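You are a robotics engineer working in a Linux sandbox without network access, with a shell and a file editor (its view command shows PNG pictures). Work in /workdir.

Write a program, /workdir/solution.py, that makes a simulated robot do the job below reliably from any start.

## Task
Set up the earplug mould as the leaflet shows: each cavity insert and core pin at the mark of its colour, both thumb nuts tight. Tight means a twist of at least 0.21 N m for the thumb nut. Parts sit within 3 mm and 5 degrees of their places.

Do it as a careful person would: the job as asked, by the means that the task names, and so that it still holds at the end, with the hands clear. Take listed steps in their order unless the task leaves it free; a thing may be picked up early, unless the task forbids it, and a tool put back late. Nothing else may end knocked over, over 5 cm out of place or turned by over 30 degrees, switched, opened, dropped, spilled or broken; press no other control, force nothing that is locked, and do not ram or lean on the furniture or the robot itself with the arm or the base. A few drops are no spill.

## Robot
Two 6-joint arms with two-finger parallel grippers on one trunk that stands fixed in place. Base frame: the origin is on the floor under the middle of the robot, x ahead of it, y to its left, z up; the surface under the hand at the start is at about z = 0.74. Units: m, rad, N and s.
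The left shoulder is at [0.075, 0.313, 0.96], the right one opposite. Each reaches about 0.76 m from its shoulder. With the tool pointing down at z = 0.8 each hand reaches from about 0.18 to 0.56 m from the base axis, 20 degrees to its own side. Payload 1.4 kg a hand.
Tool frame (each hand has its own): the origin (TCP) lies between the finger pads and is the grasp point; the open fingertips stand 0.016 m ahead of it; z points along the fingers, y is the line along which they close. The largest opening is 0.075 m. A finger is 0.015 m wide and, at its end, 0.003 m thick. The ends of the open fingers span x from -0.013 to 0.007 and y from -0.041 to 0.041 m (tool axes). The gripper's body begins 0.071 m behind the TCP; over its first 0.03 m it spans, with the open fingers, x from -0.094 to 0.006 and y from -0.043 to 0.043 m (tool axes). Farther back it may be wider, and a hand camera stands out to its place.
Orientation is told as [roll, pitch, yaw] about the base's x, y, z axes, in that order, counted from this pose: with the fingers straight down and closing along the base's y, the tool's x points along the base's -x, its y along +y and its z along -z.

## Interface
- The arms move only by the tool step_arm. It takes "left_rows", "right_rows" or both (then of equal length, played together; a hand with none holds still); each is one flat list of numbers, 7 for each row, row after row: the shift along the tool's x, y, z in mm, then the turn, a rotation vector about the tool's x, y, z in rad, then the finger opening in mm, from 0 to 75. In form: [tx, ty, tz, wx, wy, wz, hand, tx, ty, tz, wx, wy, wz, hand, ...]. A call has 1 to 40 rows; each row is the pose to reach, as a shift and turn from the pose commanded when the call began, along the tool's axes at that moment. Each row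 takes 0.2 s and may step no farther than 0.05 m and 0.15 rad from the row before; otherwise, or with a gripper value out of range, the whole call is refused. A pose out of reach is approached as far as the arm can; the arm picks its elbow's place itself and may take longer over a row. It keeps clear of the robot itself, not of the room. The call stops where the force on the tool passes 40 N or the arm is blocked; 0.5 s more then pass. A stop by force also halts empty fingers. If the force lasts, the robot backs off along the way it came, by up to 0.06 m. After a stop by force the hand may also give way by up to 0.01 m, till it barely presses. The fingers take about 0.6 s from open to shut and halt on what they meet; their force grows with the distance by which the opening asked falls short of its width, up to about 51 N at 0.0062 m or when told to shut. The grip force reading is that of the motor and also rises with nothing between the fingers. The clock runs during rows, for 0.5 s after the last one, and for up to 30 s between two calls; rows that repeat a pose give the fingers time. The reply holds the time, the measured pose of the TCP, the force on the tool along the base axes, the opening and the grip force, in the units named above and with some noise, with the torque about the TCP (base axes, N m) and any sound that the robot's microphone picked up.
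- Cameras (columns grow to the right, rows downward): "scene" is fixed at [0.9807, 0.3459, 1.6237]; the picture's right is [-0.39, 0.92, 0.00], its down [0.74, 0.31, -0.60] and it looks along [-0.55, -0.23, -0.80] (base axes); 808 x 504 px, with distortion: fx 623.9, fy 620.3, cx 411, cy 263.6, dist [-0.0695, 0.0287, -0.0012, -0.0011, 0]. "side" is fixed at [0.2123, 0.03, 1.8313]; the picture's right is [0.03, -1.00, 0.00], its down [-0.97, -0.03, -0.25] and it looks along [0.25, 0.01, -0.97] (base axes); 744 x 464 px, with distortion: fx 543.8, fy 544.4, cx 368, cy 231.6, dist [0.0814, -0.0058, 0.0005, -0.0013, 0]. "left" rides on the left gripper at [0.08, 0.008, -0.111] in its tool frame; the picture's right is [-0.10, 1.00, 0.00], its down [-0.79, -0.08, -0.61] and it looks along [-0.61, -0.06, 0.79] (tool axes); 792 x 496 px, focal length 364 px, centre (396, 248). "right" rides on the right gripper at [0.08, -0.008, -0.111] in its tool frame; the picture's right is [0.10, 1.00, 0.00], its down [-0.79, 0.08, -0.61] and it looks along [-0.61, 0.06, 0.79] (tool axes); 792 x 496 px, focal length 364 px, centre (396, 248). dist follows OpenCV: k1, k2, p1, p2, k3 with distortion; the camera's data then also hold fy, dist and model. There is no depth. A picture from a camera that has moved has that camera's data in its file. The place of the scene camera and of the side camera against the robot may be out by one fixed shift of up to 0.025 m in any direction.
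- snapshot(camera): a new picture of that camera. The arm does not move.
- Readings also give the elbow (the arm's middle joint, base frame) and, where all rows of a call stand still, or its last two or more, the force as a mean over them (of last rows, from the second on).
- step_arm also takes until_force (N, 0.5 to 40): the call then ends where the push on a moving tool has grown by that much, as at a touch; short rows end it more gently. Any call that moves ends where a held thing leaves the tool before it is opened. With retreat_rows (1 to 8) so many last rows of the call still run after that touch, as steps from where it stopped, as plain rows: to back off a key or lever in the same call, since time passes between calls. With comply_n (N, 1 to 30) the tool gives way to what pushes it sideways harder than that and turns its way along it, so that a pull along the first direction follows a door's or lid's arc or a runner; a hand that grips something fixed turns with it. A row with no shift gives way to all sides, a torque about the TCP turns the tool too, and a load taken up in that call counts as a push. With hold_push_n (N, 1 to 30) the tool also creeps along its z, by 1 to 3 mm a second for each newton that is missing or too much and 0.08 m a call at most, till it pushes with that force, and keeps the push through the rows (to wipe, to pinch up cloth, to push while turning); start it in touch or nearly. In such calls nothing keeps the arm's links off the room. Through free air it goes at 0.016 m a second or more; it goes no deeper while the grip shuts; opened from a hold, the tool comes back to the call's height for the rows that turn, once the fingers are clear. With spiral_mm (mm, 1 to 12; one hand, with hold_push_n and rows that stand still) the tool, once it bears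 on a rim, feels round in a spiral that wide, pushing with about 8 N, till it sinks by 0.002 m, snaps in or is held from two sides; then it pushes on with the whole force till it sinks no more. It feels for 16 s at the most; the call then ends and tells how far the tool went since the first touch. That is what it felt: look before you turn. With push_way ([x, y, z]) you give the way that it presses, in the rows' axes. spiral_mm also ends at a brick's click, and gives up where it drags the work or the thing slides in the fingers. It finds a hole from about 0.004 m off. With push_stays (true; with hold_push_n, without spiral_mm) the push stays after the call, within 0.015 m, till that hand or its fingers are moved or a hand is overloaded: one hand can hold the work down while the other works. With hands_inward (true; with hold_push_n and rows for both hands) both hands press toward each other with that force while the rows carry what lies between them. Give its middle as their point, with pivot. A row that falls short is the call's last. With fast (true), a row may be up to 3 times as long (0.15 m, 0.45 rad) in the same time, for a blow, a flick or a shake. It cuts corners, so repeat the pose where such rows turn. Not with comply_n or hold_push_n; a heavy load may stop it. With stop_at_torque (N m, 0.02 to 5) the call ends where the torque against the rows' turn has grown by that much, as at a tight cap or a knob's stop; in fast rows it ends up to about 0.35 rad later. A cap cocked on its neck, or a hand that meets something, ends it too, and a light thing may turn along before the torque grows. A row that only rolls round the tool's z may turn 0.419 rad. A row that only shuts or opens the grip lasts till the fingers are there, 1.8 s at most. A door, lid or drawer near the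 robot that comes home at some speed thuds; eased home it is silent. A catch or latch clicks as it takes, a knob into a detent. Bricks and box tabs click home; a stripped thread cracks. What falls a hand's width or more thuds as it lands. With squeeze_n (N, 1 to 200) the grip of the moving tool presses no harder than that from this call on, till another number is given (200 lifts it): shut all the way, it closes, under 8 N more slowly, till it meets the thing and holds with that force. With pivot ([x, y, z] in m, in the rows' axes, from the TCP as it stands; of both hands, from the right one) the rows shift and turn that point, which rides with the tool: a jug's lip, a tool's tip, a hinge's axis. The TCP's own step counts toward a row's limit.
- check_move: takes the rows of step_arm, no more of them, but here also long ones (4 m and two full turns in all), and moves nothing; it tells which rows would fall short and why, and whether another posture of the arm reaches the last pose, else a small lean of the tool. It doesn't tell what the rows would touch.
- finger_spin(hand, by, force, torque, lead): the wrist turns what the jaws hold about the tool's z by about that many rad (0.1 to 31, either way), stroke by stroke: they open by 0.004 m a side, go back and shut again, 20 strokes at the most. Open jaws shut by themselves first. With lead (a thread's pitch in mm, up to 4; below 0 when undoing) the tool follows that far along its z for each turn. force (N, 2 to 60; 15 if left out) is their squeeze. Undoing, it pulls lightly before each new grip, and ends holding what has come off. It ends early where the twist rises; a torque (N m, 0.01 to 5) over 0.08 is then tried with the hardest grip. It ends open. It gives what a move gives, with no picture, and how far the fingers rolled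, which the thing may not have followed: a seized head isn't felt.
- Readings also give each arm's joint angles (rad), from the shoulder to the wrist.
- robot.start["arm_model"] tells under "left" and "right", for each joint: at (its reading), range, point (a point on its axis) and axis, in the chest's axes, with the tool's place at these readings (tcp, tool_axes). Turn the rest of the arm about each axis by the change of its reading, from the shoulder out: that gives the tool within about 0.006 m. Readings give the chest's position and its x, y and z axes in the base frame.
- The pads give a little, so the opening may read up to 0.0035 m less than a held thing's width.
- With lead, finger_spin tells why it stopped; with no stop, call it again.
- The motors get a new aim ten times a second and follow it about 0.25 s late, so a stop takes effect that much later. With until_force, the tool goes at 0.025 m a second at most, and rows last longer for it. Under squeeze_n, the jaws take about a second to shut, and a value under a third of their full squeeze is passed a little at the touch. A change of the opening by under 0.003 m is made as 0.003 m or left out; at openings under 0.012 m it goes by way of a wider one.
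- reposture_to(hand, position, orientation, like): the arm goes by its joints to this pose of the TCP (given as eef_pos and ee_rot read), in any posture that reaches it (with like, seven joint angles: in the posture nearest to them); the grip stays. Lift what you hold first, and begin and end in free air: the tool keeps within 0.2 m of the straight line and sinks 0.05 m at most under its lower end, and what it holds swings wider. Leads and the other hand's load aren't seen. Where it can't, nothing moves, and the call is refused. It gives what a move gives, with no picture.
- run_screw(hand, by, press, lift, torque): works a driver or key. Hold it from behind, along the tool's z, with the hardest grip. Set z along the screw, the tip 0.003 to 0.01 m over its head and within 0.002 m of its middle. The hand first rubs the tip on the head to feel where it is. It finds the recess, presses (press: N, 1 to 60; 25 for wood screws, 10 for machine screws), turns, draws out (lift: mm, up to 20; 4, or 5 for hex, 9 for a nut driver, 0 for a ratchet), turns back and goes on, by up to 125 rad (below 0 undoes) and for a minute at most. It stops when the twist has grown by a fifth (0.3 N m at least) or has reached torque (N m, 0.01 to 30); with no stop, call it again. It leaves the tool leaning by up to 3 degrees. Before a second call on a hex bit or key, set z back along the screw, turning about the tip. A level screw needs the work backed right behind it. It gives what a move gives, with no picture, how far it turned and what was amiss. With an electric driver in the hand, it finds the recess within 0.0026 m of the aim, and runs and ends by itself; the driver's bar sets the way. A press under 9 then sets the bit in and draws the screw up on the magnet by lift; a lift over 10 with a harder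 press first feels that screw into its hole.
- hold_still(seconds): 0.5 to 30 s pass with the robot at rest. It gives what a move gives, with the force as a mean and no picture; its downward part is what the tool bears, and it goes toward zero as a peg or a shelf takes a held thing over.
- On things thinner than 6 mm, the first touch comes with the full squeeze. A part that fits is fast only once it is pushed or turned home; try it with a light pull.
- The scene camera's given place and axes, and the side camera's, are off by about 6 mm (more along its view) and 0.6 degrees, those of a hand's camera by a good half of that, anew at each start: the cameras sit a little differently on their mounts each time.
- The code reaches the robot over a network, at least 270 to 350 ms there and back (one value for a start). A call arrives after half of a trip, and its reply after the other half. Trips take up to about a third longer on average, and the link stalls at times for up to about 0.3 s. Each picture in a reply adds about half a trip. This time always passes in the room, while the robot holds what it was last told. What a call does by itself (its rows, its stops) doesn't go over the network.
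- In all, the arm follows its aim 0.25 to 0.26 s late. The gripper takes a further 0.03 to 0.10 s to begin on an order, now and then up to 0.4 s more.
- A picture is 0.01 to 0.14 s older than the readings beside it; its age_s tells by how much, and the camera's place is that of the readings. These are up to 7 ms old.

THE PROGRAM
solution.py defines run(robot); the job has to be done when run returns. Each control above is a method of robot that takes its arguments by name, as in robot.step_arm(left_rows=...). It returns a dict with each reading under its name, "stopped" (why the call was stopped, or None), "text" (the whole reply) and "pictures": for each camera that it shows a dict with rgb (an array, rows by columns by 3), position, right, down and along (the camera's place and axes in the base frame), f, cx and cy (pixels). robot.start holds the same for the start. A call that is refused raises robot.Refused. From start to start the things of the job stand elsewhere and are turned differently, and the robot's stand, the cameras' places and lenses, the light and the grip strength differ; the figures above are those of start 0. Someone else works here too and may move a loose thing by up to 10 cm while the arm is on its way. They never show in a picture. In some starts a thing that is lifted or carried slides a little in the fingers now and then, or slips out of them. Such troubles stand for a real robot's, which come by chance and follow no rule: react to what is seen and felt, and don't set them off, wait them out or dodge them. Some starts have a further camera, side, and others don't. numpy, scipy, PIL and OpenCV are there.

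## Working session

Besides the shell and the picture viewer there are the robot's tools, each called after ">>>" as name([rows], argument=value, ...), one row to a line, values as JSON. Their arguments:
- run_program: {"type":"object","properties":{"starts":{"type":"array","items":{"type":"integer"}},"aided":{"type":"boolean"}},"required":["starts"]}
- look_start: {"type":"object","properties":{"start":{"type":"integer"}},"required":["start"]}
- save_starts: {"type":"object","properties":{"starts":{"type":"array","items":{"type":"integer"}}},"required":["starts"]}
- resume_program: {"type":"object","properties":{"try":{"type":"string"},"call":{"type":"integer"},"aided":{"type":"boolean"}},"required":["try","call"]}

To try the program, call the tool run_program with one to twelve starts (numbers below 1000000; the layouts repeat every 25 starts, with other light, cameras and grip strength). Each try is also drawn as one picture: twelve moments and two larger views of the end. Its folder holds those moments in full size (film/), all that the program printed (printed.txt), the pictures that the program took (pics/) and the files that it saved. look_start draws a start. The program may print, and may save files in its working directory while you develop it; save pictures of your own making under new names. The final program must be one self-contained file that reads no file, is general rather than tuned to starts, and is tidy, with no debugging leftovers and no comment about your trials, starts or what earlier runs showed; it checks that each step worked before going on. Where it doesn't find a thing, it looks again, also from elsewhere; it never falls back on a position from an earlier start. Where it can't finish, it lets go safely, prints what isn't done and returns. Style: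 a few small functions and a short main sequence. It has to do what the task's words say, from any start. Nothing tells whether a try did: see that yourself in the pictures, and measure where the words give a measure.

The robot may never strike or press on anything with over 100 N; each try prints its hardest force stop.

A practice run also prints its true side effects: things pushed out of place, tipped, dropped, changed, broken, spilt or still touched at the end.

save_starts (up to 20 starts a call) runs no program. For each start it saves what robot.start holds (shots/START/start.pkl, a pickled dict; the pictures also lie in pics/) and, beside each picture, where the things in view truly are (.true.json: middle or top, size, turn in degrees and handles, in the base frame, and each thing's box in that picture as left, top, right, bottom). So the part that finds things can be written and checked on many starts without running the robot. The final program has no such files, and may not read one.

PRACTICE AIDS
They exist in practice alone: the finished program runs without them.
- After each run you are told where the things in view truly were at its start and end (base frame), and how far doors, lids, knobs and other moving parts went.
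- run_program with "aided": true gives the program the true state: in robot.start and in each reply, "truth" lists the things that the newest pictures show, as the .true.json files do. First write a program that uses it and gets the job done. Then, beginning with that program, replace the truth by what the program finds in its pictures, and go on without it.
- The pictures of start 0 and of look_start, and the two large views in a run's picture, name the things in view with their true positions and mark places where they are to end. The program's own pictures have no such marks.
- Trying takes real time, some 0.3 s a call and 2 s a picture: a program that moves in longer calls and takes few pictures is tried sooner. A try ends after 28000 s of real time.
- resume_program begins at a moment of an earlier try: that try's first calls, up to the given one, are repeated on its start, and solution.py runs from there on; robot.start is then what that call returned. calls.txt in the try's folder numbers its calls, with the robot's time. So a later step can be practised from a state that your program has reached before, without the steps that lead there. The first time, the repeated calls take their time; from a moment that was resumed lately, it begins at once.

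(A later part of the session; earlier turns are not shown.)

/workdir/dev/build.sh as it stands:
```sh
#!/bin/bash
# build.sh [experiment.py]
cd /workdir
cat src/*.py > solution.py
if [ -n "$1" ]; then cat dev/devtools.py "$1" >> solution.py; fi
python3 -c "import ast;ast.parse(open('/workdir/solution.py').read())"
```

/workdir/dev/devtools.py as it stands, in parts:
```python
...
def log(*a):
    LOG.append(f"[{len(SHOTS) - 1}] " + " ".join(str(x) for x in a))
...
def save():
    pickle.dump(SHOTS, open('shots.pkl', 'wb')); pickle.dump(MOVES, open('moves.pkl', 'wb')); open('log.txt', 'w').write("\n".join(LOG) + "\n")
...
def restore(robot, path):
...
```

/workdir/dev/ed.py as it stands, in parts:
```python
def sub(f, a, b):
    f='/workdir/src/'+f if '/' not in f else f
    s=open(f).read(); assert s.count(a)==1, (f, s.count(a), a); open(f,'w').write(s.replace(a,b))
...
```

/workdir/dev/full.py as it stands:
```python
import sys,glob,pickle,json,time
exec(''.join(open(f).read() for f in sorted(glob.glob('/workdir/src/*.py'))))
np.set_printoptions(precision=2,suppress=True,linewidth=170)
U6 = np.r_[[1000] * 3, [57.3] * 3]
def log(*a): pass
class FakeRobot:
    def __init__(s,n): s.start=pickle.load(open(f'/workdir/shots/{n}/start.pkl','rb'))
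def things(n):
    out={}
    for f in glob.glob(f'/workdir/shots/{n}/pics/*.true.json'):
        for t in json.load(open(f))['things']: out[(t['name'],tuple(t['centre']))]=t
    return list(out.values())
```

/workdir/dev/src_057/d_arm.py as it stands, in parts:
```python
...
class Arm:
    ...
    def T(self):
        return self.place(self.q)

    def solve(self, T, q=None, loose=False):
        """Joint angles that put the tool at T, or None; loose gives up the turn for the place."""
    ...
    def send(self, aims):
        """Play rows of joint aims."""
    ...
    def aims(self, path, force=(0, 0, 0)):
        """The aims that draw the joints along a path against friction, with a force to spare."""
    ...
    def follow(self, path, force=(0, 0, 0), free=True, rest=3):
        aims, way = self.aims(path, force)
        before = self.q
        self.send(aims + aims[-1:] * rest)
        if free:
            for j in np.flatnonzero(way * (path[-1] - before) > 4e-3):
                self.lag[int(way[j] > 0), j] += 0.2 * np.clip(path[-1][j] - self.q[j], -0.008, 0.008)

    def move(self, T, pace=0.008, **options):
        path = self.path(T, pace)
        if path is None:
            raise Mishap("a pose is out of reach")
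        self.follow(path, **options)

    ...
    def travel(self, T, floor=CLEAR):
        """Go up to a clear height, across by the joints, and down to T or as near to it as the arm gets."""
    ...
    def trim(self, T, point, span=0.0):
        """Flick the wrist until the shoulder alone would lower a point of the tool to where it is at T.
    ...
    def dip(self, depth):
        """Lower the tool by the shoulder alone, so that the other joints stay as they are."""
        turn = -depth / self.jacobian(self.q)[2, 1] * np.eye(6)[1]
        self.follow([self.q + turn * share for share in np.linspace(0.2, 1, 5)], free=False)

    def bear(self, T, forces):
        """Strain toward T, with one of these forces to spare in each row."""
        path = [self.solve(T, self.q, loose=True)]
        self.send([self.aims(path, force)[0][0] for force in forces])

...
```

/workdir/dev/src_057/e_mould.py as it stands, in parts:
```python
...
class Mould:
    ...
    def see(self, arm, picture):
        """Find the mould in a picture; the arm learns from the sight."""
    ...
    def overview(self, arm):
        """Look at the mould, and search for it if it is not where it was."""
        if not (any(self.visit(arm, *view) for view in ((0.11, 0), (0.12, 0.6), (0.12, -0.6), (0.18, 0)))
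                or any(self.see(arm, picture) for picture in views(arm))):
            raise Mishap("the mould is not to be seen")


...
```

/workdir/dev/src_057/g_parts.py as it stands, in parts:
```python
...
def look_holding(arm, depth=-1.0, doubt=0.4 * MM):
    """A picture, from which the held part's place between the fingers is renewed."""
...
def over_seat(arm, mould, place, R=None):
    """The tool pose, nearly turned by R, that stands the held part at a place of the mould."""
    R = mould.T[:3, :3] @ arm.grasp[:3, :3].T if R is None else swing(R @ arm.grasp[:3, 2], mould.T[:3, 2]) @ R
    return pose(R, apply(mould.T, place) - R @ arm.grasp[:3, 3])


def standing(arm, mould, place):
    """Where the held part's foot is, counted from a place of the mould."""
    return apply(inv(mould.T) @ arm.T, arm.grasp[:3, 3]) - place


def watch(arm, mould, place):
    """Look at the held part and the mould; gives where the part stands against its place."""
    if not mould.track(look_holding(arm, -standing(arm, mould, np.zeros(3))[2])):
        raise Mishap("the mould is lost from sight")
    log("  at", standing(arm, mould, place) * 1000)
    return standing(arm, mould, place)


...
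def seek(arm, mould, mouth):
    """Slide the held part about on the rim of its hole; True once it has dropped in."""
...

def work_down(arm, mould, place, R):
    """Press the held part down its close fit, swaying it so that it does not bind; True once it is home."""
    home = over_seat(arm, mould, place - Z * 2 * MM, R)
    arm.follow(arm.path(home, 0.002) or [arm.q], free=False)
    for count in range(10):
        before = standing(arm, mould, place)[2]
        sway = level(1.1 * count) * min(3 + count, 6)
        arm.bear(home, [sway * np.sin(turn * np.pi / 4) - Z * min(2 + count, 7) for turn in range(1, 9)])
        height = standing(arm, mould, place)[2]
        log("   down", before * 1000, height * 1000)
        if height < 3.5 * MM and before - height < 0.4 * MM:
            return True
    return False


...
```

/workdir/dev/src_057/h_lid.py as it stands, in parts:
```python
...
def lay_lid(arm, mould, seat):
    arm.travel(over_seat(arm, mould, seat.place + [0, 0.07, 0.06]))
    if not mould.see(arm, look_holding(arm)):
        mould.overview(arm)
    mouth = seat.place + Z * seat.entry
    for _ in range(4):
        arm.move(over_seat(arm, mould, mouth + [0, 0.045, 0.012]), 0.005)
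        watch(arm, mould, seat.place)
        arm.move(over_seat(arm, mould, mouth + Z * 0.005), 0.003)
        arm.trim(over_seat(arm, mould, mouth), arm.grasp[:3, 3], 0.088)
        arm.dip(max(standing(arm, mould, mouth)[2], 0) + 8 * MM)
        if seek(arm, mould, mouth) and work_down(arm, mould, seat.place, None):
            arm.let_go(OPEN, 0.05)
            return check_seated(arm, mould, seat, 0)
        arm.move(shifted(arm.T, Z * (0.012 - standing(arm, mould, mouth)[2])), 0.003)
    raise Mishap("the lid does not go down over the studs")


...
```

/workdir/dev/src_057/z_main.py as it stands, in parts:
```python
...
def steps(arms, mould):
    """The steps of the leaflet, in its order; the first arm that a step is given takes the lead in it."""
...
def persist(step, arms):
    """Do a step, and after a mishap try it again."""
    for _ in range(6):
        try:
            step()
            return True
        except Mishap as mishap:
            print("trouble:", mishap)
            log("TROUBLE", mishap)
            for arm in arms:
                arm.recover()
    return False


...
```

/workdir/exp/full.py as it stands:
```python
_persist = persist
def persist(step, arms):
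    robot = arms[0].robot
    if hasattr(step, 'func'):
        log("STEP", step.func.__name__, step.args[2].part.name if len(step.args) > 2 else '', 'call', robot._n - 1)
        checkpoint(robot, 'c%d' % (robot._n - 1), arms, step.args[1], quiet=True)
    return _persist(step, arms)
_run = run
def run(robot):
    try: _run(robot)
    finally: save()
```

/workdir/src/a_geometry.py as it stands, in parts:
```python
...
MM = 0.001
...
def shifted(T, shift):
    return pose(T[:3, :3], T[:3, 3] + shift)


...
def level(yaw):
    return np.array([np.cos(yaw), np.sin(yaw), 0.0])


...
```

```bash
cd /workdir; awk '/STEP fit_lid/{p=1} /STEP fit_nut/{p=0} p' runs/057_start102/log.txt | grep -v -E "learn|track|held|narrow|loose" | cut -c1-110 | awk '{printf "%s; ", $0} END{print ""}' | sed -e 's/  */ /g' -e 's/\([0-9]\.[0-9]\)[0-9]\+/\1/g' | fold -w 4000
```

```text
[83] STEP fit_lid lid call 249; [85] lid [ 570.0 -242.3 762.9] -91.8 [0.0 0.0 1. ] [0. 0. 0.]; [86] near lid [ 570.9 -237.6 764.3] [0.0 0.0 1. ] 1.0; [87] near lid [ 571.1 -237.5 764.8 ] [0.0 0. 1. ] 0.9; [87] gripped 0.0; [91] at [-0.6 42.5 35.9]; [91] trim 3 [0.2 0.0 0.0]; [91] seek [-1.4 1.2 -6.9] 1.5; [91] down 7.9 6.8; [91] down 6.8 6.9; [91] down 6.9 6.9; [91] down 6.9 6.8; [91] down 6.8 6.7; [91] down 6.7 6.6; [91] down 6.6 6.6; [91] down 6.6 6.6; [91] down 6.6 6.6; [91] down 6.6 6.5; [92] at [ 0.8 46.2 36.1]; [92] trim 3 [0.0 0.0 0.1]; [92] seek [-1.6 1.4 -6.8] 1.5; [92] down 7.4 7.1; [92] down 7.1 7.0; [92] down 7.0 6.9; [92] down 6.9 6.7; [92] down 6.7 6.2; [92] down 6.2 6.2; [92] down 6.2 6.1; [92] down 6.1 6.1; [92] down 6.1 6.1; [92] down 6.1 6.1; [93] at [ 1.7 44.9 36.2]; [93] trim 5 [0.2 0.0 0. ]; [93] seek [-1.3 1.3 -6.8] 1.5; [93] down 7.8 7.5; [93] down 7.5 7.3; [93] down 7.3 7.1; [93] down 7.1 6.9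; [93] down 6.9 6.8; [93] down 6.8 6.6; [93] down 6.6 6.6; [93] down 6.6 6.3; [93] down 6.3 6.4; [93] down 6.4 6.4; [94] at [ 0.1 43.9 36.4]; [94] trim 5 [0.1 0.1 0.0]; [94] seek [-1.5 1.6 -7.3] 1.5; [94] down 7.7 7.4; [94] down 7.4 7.0; [94] down 7.0 7.0; [94] down 7.0 6.7; [94] down 6.7 6.7; [94] down 6.7 6.6; [94] down 6.6 6.4; [94] down 6.4 6.4; [94] down 6.4 6.4; [94] down 6.4 6.4; [94] TROUBLE the lid does not go down over the studs; [96] at [-1.5 44.5 33.8]; [96] trim 4 [0.2 0.0 0.0]; [96] seek [-1.1 1.0 -8.0] 1.5; [96] down 7.9 7.2; [96] down 7.2 7.0; [96] down 7.0 6.9; [96] down 6.9 6.7; [96] down 6.7 6.6; [96] down 6.6 6.6; [96] down 6.6 6.6; [96] down 6.6 6.6; [96] down 6.6 6.5; [96] down 6.5 6.5; [97] at [ 1.1 46. 36.0]; [97] trim 6 [0.1 0.2 0.0]; [97] seek [-1.3 1.7 -7.9] 1.5; [97] down 7.4 6.3; [97] down 6.3 6.3; [97] down 6.3 6.4; [97] down 6.4 5.8; [97] down 5.8 -1.8; [97] down -1.8 -1.8; [98] seated [-1.0 1.9]; 
```

```bash
cd /workdir; for s in 101 103; do grep -n -B7 -A2 TROUBLE runs/057_start$s/log.txt | cut -c1-150; done; grep -c "lost from" runs/05[57]_*/log.txt | grep -v ":0"; python3 dev/pinch.py 055 057 | tail -12
```

```text
16-[17]    track [-0.69  1.81  0.6   0.    0.51  0.06] 0.87 147
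17-[17] collar 0.0204
18-[17]   tow [-7.3  -0.61  0.  ] [-10.32 -10.06  -0.  ] -1.6370744140731253
19-[17]   tow [-9.45 -2.76  0.  ] [-16.51 -16.51  -0.  ] -1.4258610076913758
20-[17]   tow [-11.6   -4.61   0.  ] [-16.58 -14.23  -0.  ] -1.5371034485456292
21-[17]   tow [-13.18  -5.8    0.  ] [-12.13  -9.2   -0.  ] -1.8109722291075325
22-[17] STOP stopped in row 3 (right hand): the arm was blocked; the commanded pose is now the measured one 0.0204 [ 0.3  -0.05  0.79] []
23:[17] TROUBLE the right arm stopped in row 3 (right hand): the arm was blocked; the commanded pose is now the measured one
24-[17] lane -0.0039980087125685015
25-[18]    learn 7 1.3 [ 0.78 -1.37 -0.37  0.46  0.1   0.91] [-0.01 -8.65 -3.07 10.03  3.07  5.55]
18-[17] collar 0.0203
19-[17]   tow [-6.15  0.98  0.  ] [-3.12 -5.89 -0.  ] -1.7384872868216883
20-[17]   tow [-7.33 -0.55  0.  ] [ -9.09 -11.77  -0.  ] -1.8986066526142098
21-[17]   tow [-9.59 -2.34  0.  ] [-17.39 -13.78  -0.  ] -2.153956040857552
22-[17]   tow [-12.05  -3.8    0.  ] [-18.95 -11.2   -0.  ] -2.200736626064015
23-[17]   tow [-13.81  -4.73   0.  ] [-13.56  -7.19  -0.  ] -2.5257145885480003
24-[17] STOP stopped in row 2 (right hand): the arm was blocked; the commanded pose is now the measured one 0.0204 [ 0.29 -0.06  0.79] []
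25:[17] TROUBLE the right arm stopped in row 2 (right hand): the arm was blocked; the commanded pose is now the measured one
26-[17] lane -0.014125585552994951
27-[18]    learn 7 1.2 [ 1.22 -2.2  -0.53  1.02 -0.6   0.97] [ -0.06  -7.29  -6.05  -0.19  -1.58 -22.86]
[14.6 24.2 25.1] ('055_start112', 'green pin')
[14.4 24.3 24. ] ('057_start107', 'green pin')
[14.4 24.5 24. ] ('055_start109', 'blue pin')
[14.4 24.5 24.1] ('057_start107', 'purple pin')
[14.4 24.5 24.7] ('055_start123', 'green pin')
[14.4 24.7 25. ] ('055_start108', 'red pin')
[14.7 24.8 23.7] ('055_start122', 'red pin')
[14.4 24.8 24.5] ('057_start111', 'green pin')
[14.4 24.9 25.3] ('055_start123', 'purple pin')
[14.4 24.9 24.3] ('057_start111', 'purple pin')
[14.5 24.9 24.7] ('057_start106', 'red pin')
[14.5, 14.5, 14.5, 14.5, 14.5, 14.6, 14.6, 14.6, 14.6, 14.6, 14.6, 14.6, 14.6, 14.7]
```

```bash
cd /workdir; cat > exp/lid2.py <<'EOF'
exec(open('/workdir/exp/full.py').read())
def wiggle(arm, mould, place, variant):
    home = over_seat(arm, mould, place - Z * 2 * MM, None)
    arm.follow(arm.path(home, 0.002) or [arm.q], free=False)
    hs = [standing(arm, mould, place)[2]]
    for count in range(8):
        before = standing(arm, mould, place)[2]
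        amp, push, twist = min(3 + count, 6), min(2 + count, 7), 0
        way = level(1.1 * count)
        if variant == 1: amp, push = min(4 + 2 * count, 10), min(2 + count, 4)
        if variant == 2: twist = min(0.02 + 0.01 * count, 0.05)
        if variant == 3: amp, push, twist = 0, min(2 + count, 4), min(0.02 + 0.01 * count, 0.05)
        if variant == 4: push, way = 1, mould.T[:3, 1]
        path = [arm.solve(home, arm.q, loose=True)]
        arm.send([arm.aims(path, way * amp * np.sin(t * np.pi / 4) - Z * push)[0][0] + np.eye(6)[5] * twist * np.sin(t * np.pi / 4) for t in range(1, 9)])
        height = standing(arm, mould, place)[2]; hs.append(height)
        if height < 3.5 * MM and before - height < 0.4 * MM: break
    print(variant, np.array(hs) * 1000)
def lay_lid(arm, mould, seat):
    arm.travel(over_seat(arm, mould, seat.place + [0, 0.07, 0.06]))
    if not mould.see(arm, look_holding(arm)):
        mould.overview(arm)
    mouth = seat.place + Z * seat.entry
    for variant in [0, 1, 2, 3, 4] * 4:
        arm.move(over_seat(arm, mould, mouth + [0, 0.045, 0.012]), 0.005)
        watch(arm, mould, seat.place)
        arm.move(over_seat(arm, mould, mouth + Z * 0.005), 0.003)
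        arm.trim(over_seat(arm, mould, mouth), arm.grasp[:3, 3], 0.088)
        arm.dip(max(standing(arm, mould, mouth)[2], 0) + 8 * MM)
        if seek(arm, mould, mouth): wiggle(arm, mould, seat.place, variant)
        arm.move(shifted(arm.T, Z * (0.012 - standing(arm, mould, mouth)[2])), 0.003)
def run(robot):
    try:
        arms, mould = restore(robot, '/workdir/runs/057_start102/c249.pkl')
        list(steps(arms, mould))[7][1]()
    finally: save()
EOF
dev/build.sh exp/lid2.py
```

```text
(no output)
```

>>> resume_program(try="057_start102", call=249)

```text
start 102: the program ran to its end; ended at 1308 s after 316 calls; force stops 0; side effects: mould plate is still touched; picture: runs/058_start102/film.png
truly, at the start (base frame, m): mould bolster middle [0.542, -0.019, 0.773], turned -12.0 degrees; cavity insert middle [0.448, 0.207, 0.758], turned -92.0 degrees; core pin middle [0.568, 0.186, 0.764], turned -92.0 degrees; cavity insert middle [0.452, 0.303, 0.758], turned -92.0 degrees; core pin middle [0.523, 0.188, 0.764], turned -92.0 degrees; cavity insert middle [0.446, 0.159, 0.758], turned -92.0 degrees; core pin middle [0.571, 0.266, 0.764], turned -92.0 degrees; cavity insert middle [0.45, 0.255, 0.758], turned -92.0 degrees; core pin middle [0.526, 0.268, 0.764], turned -92.0 degrees; mould lid plate middle [0.568, -0.242, 0.761], turned -91.0 degrees; filling nozzle middle [0.468, -0.24, 0.76], turned -91.0 degrees; thumb nut middle [0.47, -0.179, 0.752], turned -91.0 degrees; thumb nut middle [0.479, -0.36, 0.75], turned -159.0 degrees; plate tray middle [0.518, -0.24, 0.748], turned -91.0 degrees; insert tray middle [0.504, 0.229, 0.754], turned -92.0 degrees
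truly, at the end (base frame, m): mould bolster middle [0.296, -0.052, 0.773], turned 98.0 degrees; cavity insert middle [0.305, -0.1, 0.768], turned -46.0 degrees; core pin middle [0.568, 0.186, 0.764], turned -92.0 degrees; cavity insert middle [0.301, -0.068, 0.768], turned -148.0 degrees; core pin middle [0.523, 0.188, 0.764], turned -92.0 degrees; cavity insert middle [0.296, -0.036, 0.768], turned -137.0 degrees; core pin middle [0.571, 0.266, 0.764], turned -92.0 degrees; cavity insert middle [0.292, -0.005, 0.768], turned -167.0 degrees; core pin middle [0.526, 0.268, 0.764], turned -92.0 degrees; mould lid plate middle [0.294, -0.054, 0.824], turned 98.0 degrees; filling nozzle middle [0.468, -0.24, 0.76], turned -91.0 degrees; thumb nut middle [0.47, -0.179, 0.752], turned -91.0 degrees; thumb nut middle [0.479, -0.36, 0.75], turned -159.0 degrees; plate tray middle [0.518, -0.24, 0.748], turned -91.0 degrees; insert tray middle [0.504, 0.229, 0.754], turned -92.0 degrees
0 [-0.3  -1.06 -1.28]
1 [-0.75 -0.98]
2 [-0.4  -1.1  -0.98]
3 [7.41 6.55 6.69 6.69 6.66 6.6  6.62 6.52 6.49]
4 [7.55 6.97 6.66 6.64 6.38 6.51 6.5  6.43 6.43]
0 [7.75 6.85 6.76 6.76 6.71 6.57 6.43 6.31 6.37]
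1 [ 7.5   6.59  6.66  6.57  6.41  6.32 -1.73 -1.96]
2 [7.4  7.36 7.31 6.93 6.9  6.34 6.22 6.26 6.31]
3 [7.51 6.86 6.62 6.62 6.58 6.49 6.49 6.59 6.59]
4 [7.64 7.22 7.22 7.18 7.14 6.85 6.82 6.67 6.67]
0 [7.85 6.92 6.89 6.84 6.51 2.49 2.39]
1 [ 7.82  7.04 -1.32 -1.51]
2 [7.62 6.86 6.74 6.73 6.68 6.55 6.54 6.4  6.28]
3 [7.63 6.51 6.49 6.36 6.32 6.33 6.36 6.36 6.35]
4 [ 7.26  6.6  -1.5  -1.71]
0 [ 7.33  6.74  6.49  6.48 -2.49 -2.81]
1 [-0.52 -1.82 -1.75]
2 [ 7.34  6.98  6.26  6.16 -2.1  -2.14]
3 [-0.93 -0.79]
4 [7.54 7.35 7.32 7.02 7.02 7.02 7.02 6.96 6.9 ]
```

```bash
cd /workdir; sed -i -e 's/for variant in \[0, 1, 2, 3, 4\] \* 4:/for variant in [1, 5] * 10:/' -e 's/^        if variant == 2:.*/        if variant == 5: amp, push = min(3 + 1.5 * count, 10), min(2 + count, 7)/' exp/lid2.py; dev/build.sh exp/lid2.py
```

```text
(no output)
```

>>> resume_program(try="057_start102", call=249)

```text
start 102: the program crashed; ended at 774 s after 103 calls; force stops 1, the hardest at 40 N; side effects: mould plate is still touched; picture: runs/059_start102/film.png
truly, at the start (base frame, m): mould bolster middle [0.542, -0.019, 0.773], turned -12.0 degrees; cavity insert middle [0.448, 0.207, 0.758], turned -92.0 degrees; core pin middle [0.568, 0.186, 0.764], turned -92.0 degrees; cavity insert middle [0.452, 0.303, 0.758], turned -92.0 degrees; core pin middle [0.523, 0.188, 0.764], turned -92.0 degrees; cavity insert middle [0.446, 0.159, 0.758], turned -92.0 degrees; core pin middle [0.571, 0.266, 0.764], turned -92.0 degrees; cavity insert middle [0.45, 0.255, 0.758], turned -92.0 degrees; core pin middle [0.526, 0.268, 0.764], turned -92.0 degrees; mould lid plate middle [0.568, -0.242, 0.761], turned -91.0 degrees; filling nozzle middle [0.468, -0.24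, 0.76], turned -91.0 degrees; thumb nut middle [0.47, -0.179, 0.752], turned -91.0 degrees; thumb nut middle [0.479, -0.36, 0.75], turned -159.0 degrees; plate tray middle [0.518, -0.24, 0.748], turned -91.0 degrees; insert tray middle [0.504, 0.229, 0.754], turned -92.0 degrees
truly, at the end (base frame, m): mould bolster middle [0.296, -0.052, 0.773], turned 98.0 degrees; cavity insert middle [0.305, -0.1, 0.768], turned -46.0 degrees; core pin middle [0.568, 0.186, 0.764], turned -92.0 degrees; cavity insert middle [0.301, -0.068, 0.768], turned -148.0 degrees; core pin middle [0.523, 0.188, 0.764], turned -92.0 degrees; cavity insert middle [0.296, -0.036, 0.768], turned -137.0 degrees; core pin middle [0.571, 0.266, 0.764], turned -92.0 degrees; cavity insert middle [0.292, -0.005, 0.768], turned -166.0 degrees; core pin middle [0.526, 0.268, 0.764], turned -92.0 degrees; mould lid plate middle [0.292, -0.053, 0.787], turned 98.0 degrees; filling nozzle middle [0.468, -0.24, 0.76], turned -91.0 degrees; thumb nut middle [0.47, -0.179, 0.752], turned -91.0 degrees; thumb nut middle [0.479, -0.36, 0.75], turned -159.0 degrees; plate tray middle [0.518, -0.24, 0.748], turned -91.0 degrees; insert tray middle [0.504, 0.229, 0.754], turned -92.0 degrees
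1 [-0.84 -0.54]
5 [7.52 6.67 6.51 6.48 6.09 6.06 6.   5.98 5.98]
1 [7.65 6.85 6.57 6.74 6.12 2.92 2.79]
5 [-0.94 -1.49 -1.9  -1.9 ]
1 [-0.55 -1.5  -1.55]
Traceback (most recent call last):
  File "solution.py", line 1783, in run
    list(steps(arms, mould))[7][1]()
    ~~~~~~~~~~~~~~~~~~~~~~~~~~~~~~^^
  File "solution.py", line 1576, in fit_lid
    lay_lid(arm, mould, seat)
    ~~~~~~~^^^^^^^^^^^^^^^^^^
  File "solution.py", line 1778, in lay_lid
    if seek(arm, mould, mouth): wiggle(arm, mould, seat.place, variant)
                                ~~~~~~^^^^^^^^^^^^^^^^^^^^^^^^^^^^^^^^^
  File "solution.py", line 1763, in wiggle
    arm.send([arm.aims(path, way * amp * np.sin(t * np.pi / 4) - Z * push)[0][0] + np.eye(6)[5] * twist * np.sin(t * np.pi / 4) for t in range(1, 9)])
    ~~~~~~~~^^^^^^^^^^^^^^^^^^^^^^^^^^^^^^^^^^^^^^^^^^^^^^^^^^^^^^^^^^^^^^^^^^^^^^^^^^^^^^^^^^^^^^^^^^^^^^^^^^^^^^^^^^^^^^^^^^^^^^^^^^^^^^^^^^^^^^^^^^
  File "solution.py", line 677, in send
    raise Mishap(f"the {self.side} arm {trouble}")
<run_path>.Mishap: the right arm stopped in row 12 (right hand): the force on the tool passed its limit at 40 N (the readings are from after the stop); the commanded pose is now the measured one
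```

```bash
cd /workdir; sed -i -e 's/for variant in \[1, 5\] \* 10:/for variant in [5] * 16:/' -e 's/^        if variant == 5:.*/        if variant == 5: amp, push = min(4 + 2 * count, 8), min(2 + count, 4)/' exp/lid2.py; dev/build.sh exp/lid2.py
```

```text
(no output)
```

>>> resume_program(try="057_start102", call=249)

```text
start 102: the program ran to its end; ended at 1127 s after 249 calls; force stops 0; side effects: mould plate is still touched; picture: runs/060_start102/film.png
truly, at the start (base frame, m): mould bolster middle [0.542, -0.019, 0.773], turned -12.0 degrees; cavity insert middle [0.448, 0.207, 0.758], turned -92.0 degrees; core pin middle [0.568, 0.186, 0.764], turned -92.0 degrees; cavity insert middle [0.452, 0.303, 0.758], turned -92.0 degrees; core pin middle [0.523, 0.188, 0.764], turned -92.0 degrees; cavity insert middle [0.446, 0.159, 0.758], turned -92.0 degrees; core pin middle [0.571, 0.266, 0.764], turned -92.0 degrees; cavity insert middle [0.45, 0.255, 0.758], turned -92.0 degrees; core pin middle [0.526, 0.268, 0.764], turned -92.0 degrees; mould lid plate middle [0.568, -0.242, 0.761], turned -91.0 degrees; filling nozzle middle [0.468, -0.24, 0.76], turned -91.0 degrees; thumb nut middle [0.47, -0.179, 0.752], turned -91.0 degrees; thumb nut middle [0.479, -0.36, 0.75], turned -159.0 degrees; plate tray middle [0.518, -0.24, 0.748], turned -91.0 degrees; insert tray middle [0.504, 0.229, 0.754], turned -92.0 degrees
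truly, at the end (base frame, m): mould bolster middle [0.296, -0.052, 0.773], turned 98.0 degrees; cavity insert middle [0.305, -0.1, 0.768], turned -46.0 degrees; core pin middle [0.568, 0.186, 0.764], turned -92.0 degrees; cavity insert middle [0.301, -0.068, 0.768], turned -148.0 degrees; core pin middle [0.523, 0.188, 0.764], turned -92.0 degrees; cavity insert middle [0.296, -0.036, 0.768], turned -137.0 degrees; core pin middle [0.571, 0.266, 0.764], turned -92.0 degrees; cavity insert middle [0.292, -0.005, 0.768], turned -167.0 degrees; core pin middle [0.526, 0.268, 0.764], turned -92.0 degrees; mould lid plate middle [0.293, -0.053, 0.823], turned 98.0 degrees; filling nozzle middle [0.468, -0.24, 0.76], turned -91.0 degrees; thumb nut middle [0.469, -0.179, 0.752], turned -91.0 degrees; thumb nut middle [0.479, -0.36, 0.75], turned -159.0 degrees; plate tray middle [0.518, -0.24, 0.748], turned -91.0 degrees; insert tray middle [0.504, 0.229, 0.754], turned -92.0 degrees
5 [ 7.9   7.76  7.09  7.08  6.85  6.84  6.84 -1.31 -1.5 ]
5 [ 7.67  6.55  6.41  6.41  5.95 -1.64 -1.67]
5 [7.56 6.64 6.56 6.37 6.23 6.27 6.24 6.29 6.29]
5 [7.71 7.33 7.31 7.02 6.55 2.85 2.79]
5 [-0.59 -1.41 -2.15 -2.05]
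5 [ 0.05 -1.56 -1.76]
5 [-0.96 -0.72]
5 [ 7.45  6.64 -1.56 -1.61]
5 [-1.44 -1.53]
5 [-1.24 -1.01]
5 [-0.35 -1.1  -1.89 -1.9 ]
5 [ 7.37  7.17 -1.64 -1.9 ]
5 [-0.48 -1.12 -1.63 -1.64]
5 [ 7.48  6.61 -1.7  -1.69]
5 [ 7.35  7.09 -1.72 -2.08]
5 [ 7.34  7.13 -1.83 -1.9 ]
```

```bash
cd /workdir; cat > /tmp/e5.py <<'EOF'
exec(open('/workdir/dev/ed.py').read())
sub('g_parts.py','def work_down(arm, mould, place, R):','def work_down(arm, mould, place, R=None, sway=6, push=7):')
sub('g_parts.py','''        sway = level(1.1 * count) * min(3 + count, 6)
        arm.bear(home, [sway * np.sin(turn * np.pi / 4) - Z * min(2 + count, 7) for turn in range(1, 9)])
''','''        aside = level(1.1 * count) * sway * min(0.5 + count / 4, 1)
        arm.bear(home, [aside * np.sin(turn * np.pi / 4) - Z * min(2 + count, push) for turn in range(1, 9)])
''')
sub('h_lid.py','work_down(arm, mould, seat.place, None)','work_down(arm, mould, seat.place, sway=8, push=4)')
EOF
python3 /tmp/e5.py
for s in 105 106; do grep -n -A14 TROUBLE runs/057_start$s/log.txt | cut -c1-150; done
```

```text
179:[82] TROUBLE the left arm stopped in row 8 (left hand): the held thing left the tool; the commanded pose is now the measured one
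180-[82] STOP lost its load 0.0 [0.47 0.23 0.8 ] []
181-[83]    learn 8 1.6 [ 1.11  1.08  0.57 -0.02 -0.81 -0.16] [  0.    -2.56  -1.87 -33.9   17.7   54.03]
182-[84]    learn 9 2.0 [-0.88 -3.13 -2.19 -0.42 -0.2   0.35] [  0.1   -1.28  -4.26 -35.28  16.78  51.47]
183-[85]    narrow 0.72 0.72
184-[85]    track [ 0.14 -0.23  0.09  0.09 -0.26  0.01] 0.72 204
185-[85]  seated [10.99  0.61]
186-[86]    blob 381 0 False
187-[86]    blob 660 0.94 [475.86 234.11 735.51   0.     0.     1.  ]
188-[86]    blob 86 0 False
189-[86]   plan purple insert [475.86 234.11 735.51] [0. 0. 1.] clear 22.8 turn -25 slant 10 [ 0.14 -0.1  -0.98]
190-[87]    blob 2413 0.92 [474.35 228.97 740.39   0.     0.     1.  ]
191-[88]   near purple insert [475.91 227.69 739.08] [ 0.   -0.01  1.  ] 0.84
192-[89]   near purple insert [475.04 228.18 740.38] [ 0.   -0.02  1.  ] 0.71
193-[90]   near purple insert [475.02 227.86 740.44] [ 0.   -0.02  1.  ] 0.77
168:[67] TROUBLE the left arm stopped in row 14 (left hand): the held thing left the tool; the commanded pose is now the measured one
169-[67] STOP lost its load 0.0 [0.45 0.24 0.81] []
170-[68]    learn 10 1.4 [ 0.99 -0.24  2.21  0.81  1.07  0.63] [-0.09 -3.19  4.45 -1.84 29.42 -4.91]
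171-[69]    learn 11 1.0 [-0.42 -0.06 -0.45 -0.64 -0.44 -0.32] [-0.1  -2.81  1.6  -3.56 29.29 -4.1 ]
172-[70]    track [ 0.17 -0.16  0.09 -0.03 -0.08 -0.05] 0.9 242
173-[70]  seated [4.02 0.85]
174-[71]    blob 384 0 False
175-[71]    blob 720 1.07 [450.   245.99 741.14   0.     0.     1.  ]
176-[71]    blob 275 0 False
177-[71]    blob 78 0 False
178-[71]   plan purple insert [450.   245.99 741.14] [0. 0. 1.] clear 27.3 turn -25 slant 10 [ 0.15 -0.09 -0.98]
179-[72]    blob 2196 0.98 [450.24 242.52 741.15   0.     0.     1.  ]
180-[72]    blob 1026 0.0 [546.26 257.84 749.36  -0.73   0.47   0.5 ]
181-[73]   near purple insert [450.07 242.34 740.88] [-0. -0.  1.] 0.77
182-[74]   near purple insert [450.54 241.53 740.51] [-0.   -0.01  1.  ] 0.78
```

```bash
cd /workdir; python3 - <<'EOF'
import glob,re
for run in sorted(glob.glob('runs/0[345]*_*')):
    try: L=open(run+'/log.txt').read().split('\n')
    except: continue
    cur=None; since=0
    for i,l in enumerate(L):
        m=re.search(r'STEP (\w+) (.*) call',l)
        if m: cur=m.group(2)
        if 'gripped' in l: since=i
        if 'STOP' in l and 'left the tool' in l:
            print(run[5:],cur,l[l.index('one ')+4:][:40],'| lines since grip',i-since, 'place' if any(' place ' in x for x in L[since:i]) else '', 'at' if any('  at ' in x for x in L[since:i]) else '')
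EOF
```

```text
037_start1 purple pin 0.0 [ 0.36 -0.02  0.81] [] | lines since grip 26 place at
037_start3  0.0 [ 0.3  -0.18  0.82] [] | lines since grip 103 place at
042_start33  0.0 [ 0.43 -0.28  0.86] [] | lines since grip 3 place 
042_start33  0.0 [0.29 0.01 0.82] [] | lines since grip 66 place at
044_start35 green insert 0.0 [ 0.41 -0.05  0.81] [] | lines since grip 10 place at
044_start36  0.0 [0.21 0.13 0.81] [] | lines since grip 22 place 
044_start37 thumb nut 0.0 [ 0.48 -0.16  0.79] [] | lines since grip 1  
044_start38 thumb nut 0.0 [ 0.47 -0.45  0.8 ] [] | lines since grip 1  
045_start36 blue insert 0.0 [0.46 0.35 0.87] [] | lines since grip 3 place 
045_start36 thumb nut 0.0 [ 0.4  -0.26  0.79] [] | lines since grip 1  
045_start41 blue insert 0.0 [0.46 0.39 0.87] [] | lines since grip 3 place 
046_start54 thumb nut 0.0 [ 0.42 -0.09  0.87] [] | lines since grip 3 place 
048_start55 lid 0.0 [ 0.57 -0.26  0.8 ] [] | lines since grip 2  
049_start61 red insert 0.0 [0.28 0.32 0.88] [] | lines since grip 4  
054_start89 green insert 0.0 [ 0.29 -0.11  0.81] [] | lines since grip 9 place at
057_start105 purple insert 0.0 [0.47 0.23 0.8 ] [] | lines since grip 1  
057_start106 purple insert 0.0 [0.45 0.24 0.81] [] | lines since grip 1  
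```

```bash
cd /workdir; cat > /tmp/e6.py <<'EOF'
exec(open('/workdir/dev/ed.py').read())
sub('z_main.py','except Mishap as mishap:','except (Mishap, arms[0].robot.Refused) as mishap:')
EOF
python3 /tmp/e6.py; python3 dev/final.py; rm -rf dev/src_061; cp -r src dev/src_061; cp solution.py dev/final_061.py; grep -n "#" solution.py | grep -v -- "-----" ; grep -n -E "open\(|pickle|truth|import " solution.py; python3 - <<'EOF'
import ast
t=ast.parse(open('/workdir/solution.py').read())
fs=sorted(((n.end_lineno-n.lineno+1,n.name) for n in ast.walk(t) if isinstance(n,ast.FunctionDef)),reverse=True)
print(len(fs),fs[:10])
EOF
```

```text
unused local sunk depth
1677 lines
178:# A finger in tool axes, with y counted outward from its pad: its outline and its bulk.
243:# The ways in which a round part may rest: upside down, upright, leaning or lying.
549:STIFFNESS = np.array([80, 80, 80, 10, 10, 10.0])  # N m per rad
551:LAG = np.array([[-12, -29, -21, -14, -16, -14], [12, 21, 15, 14, 16, 14]]) * 1e-3  # friction, down and up
558:# How the arm differs from its model: joint offsets, joint sag, the tool's shift and turn, and the height.
978:FRONT, ASIDE = 0.3, -0.06  # where on the bench both arms get at all of the mould
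979:TRAIL = 0.18  # the bolster pivots so far behind the stud that is pulled
1092:# Points on a finger and on the underside of the hand, in tool axes.
1219:    if part.loose(T) is not part and arm.opening > part.width - 0.9 * MM:  # the fingertips have caught its holder too
1560:TWIST = 0.42  # N m at the wrist, which reads up to 0.1 N m more than the nut gets
7:import copy
8:import itertools
9:from contextlib import suppress
10:from functools import partial
12:import cv2
13:import numpy as np
14:from scipy.optimize import least_squares
15:from scipy.spatial.transform import Rotation
173 [(28, 'find_edges'), (25, '__init__'), (23, 'send'), (22, 'take_up'), (22, 'learn'), (21, 'find_rounds'), (20, 'screw_down'), (19, 'solve'), (19, 'hover'), (18, 'trim')]
```

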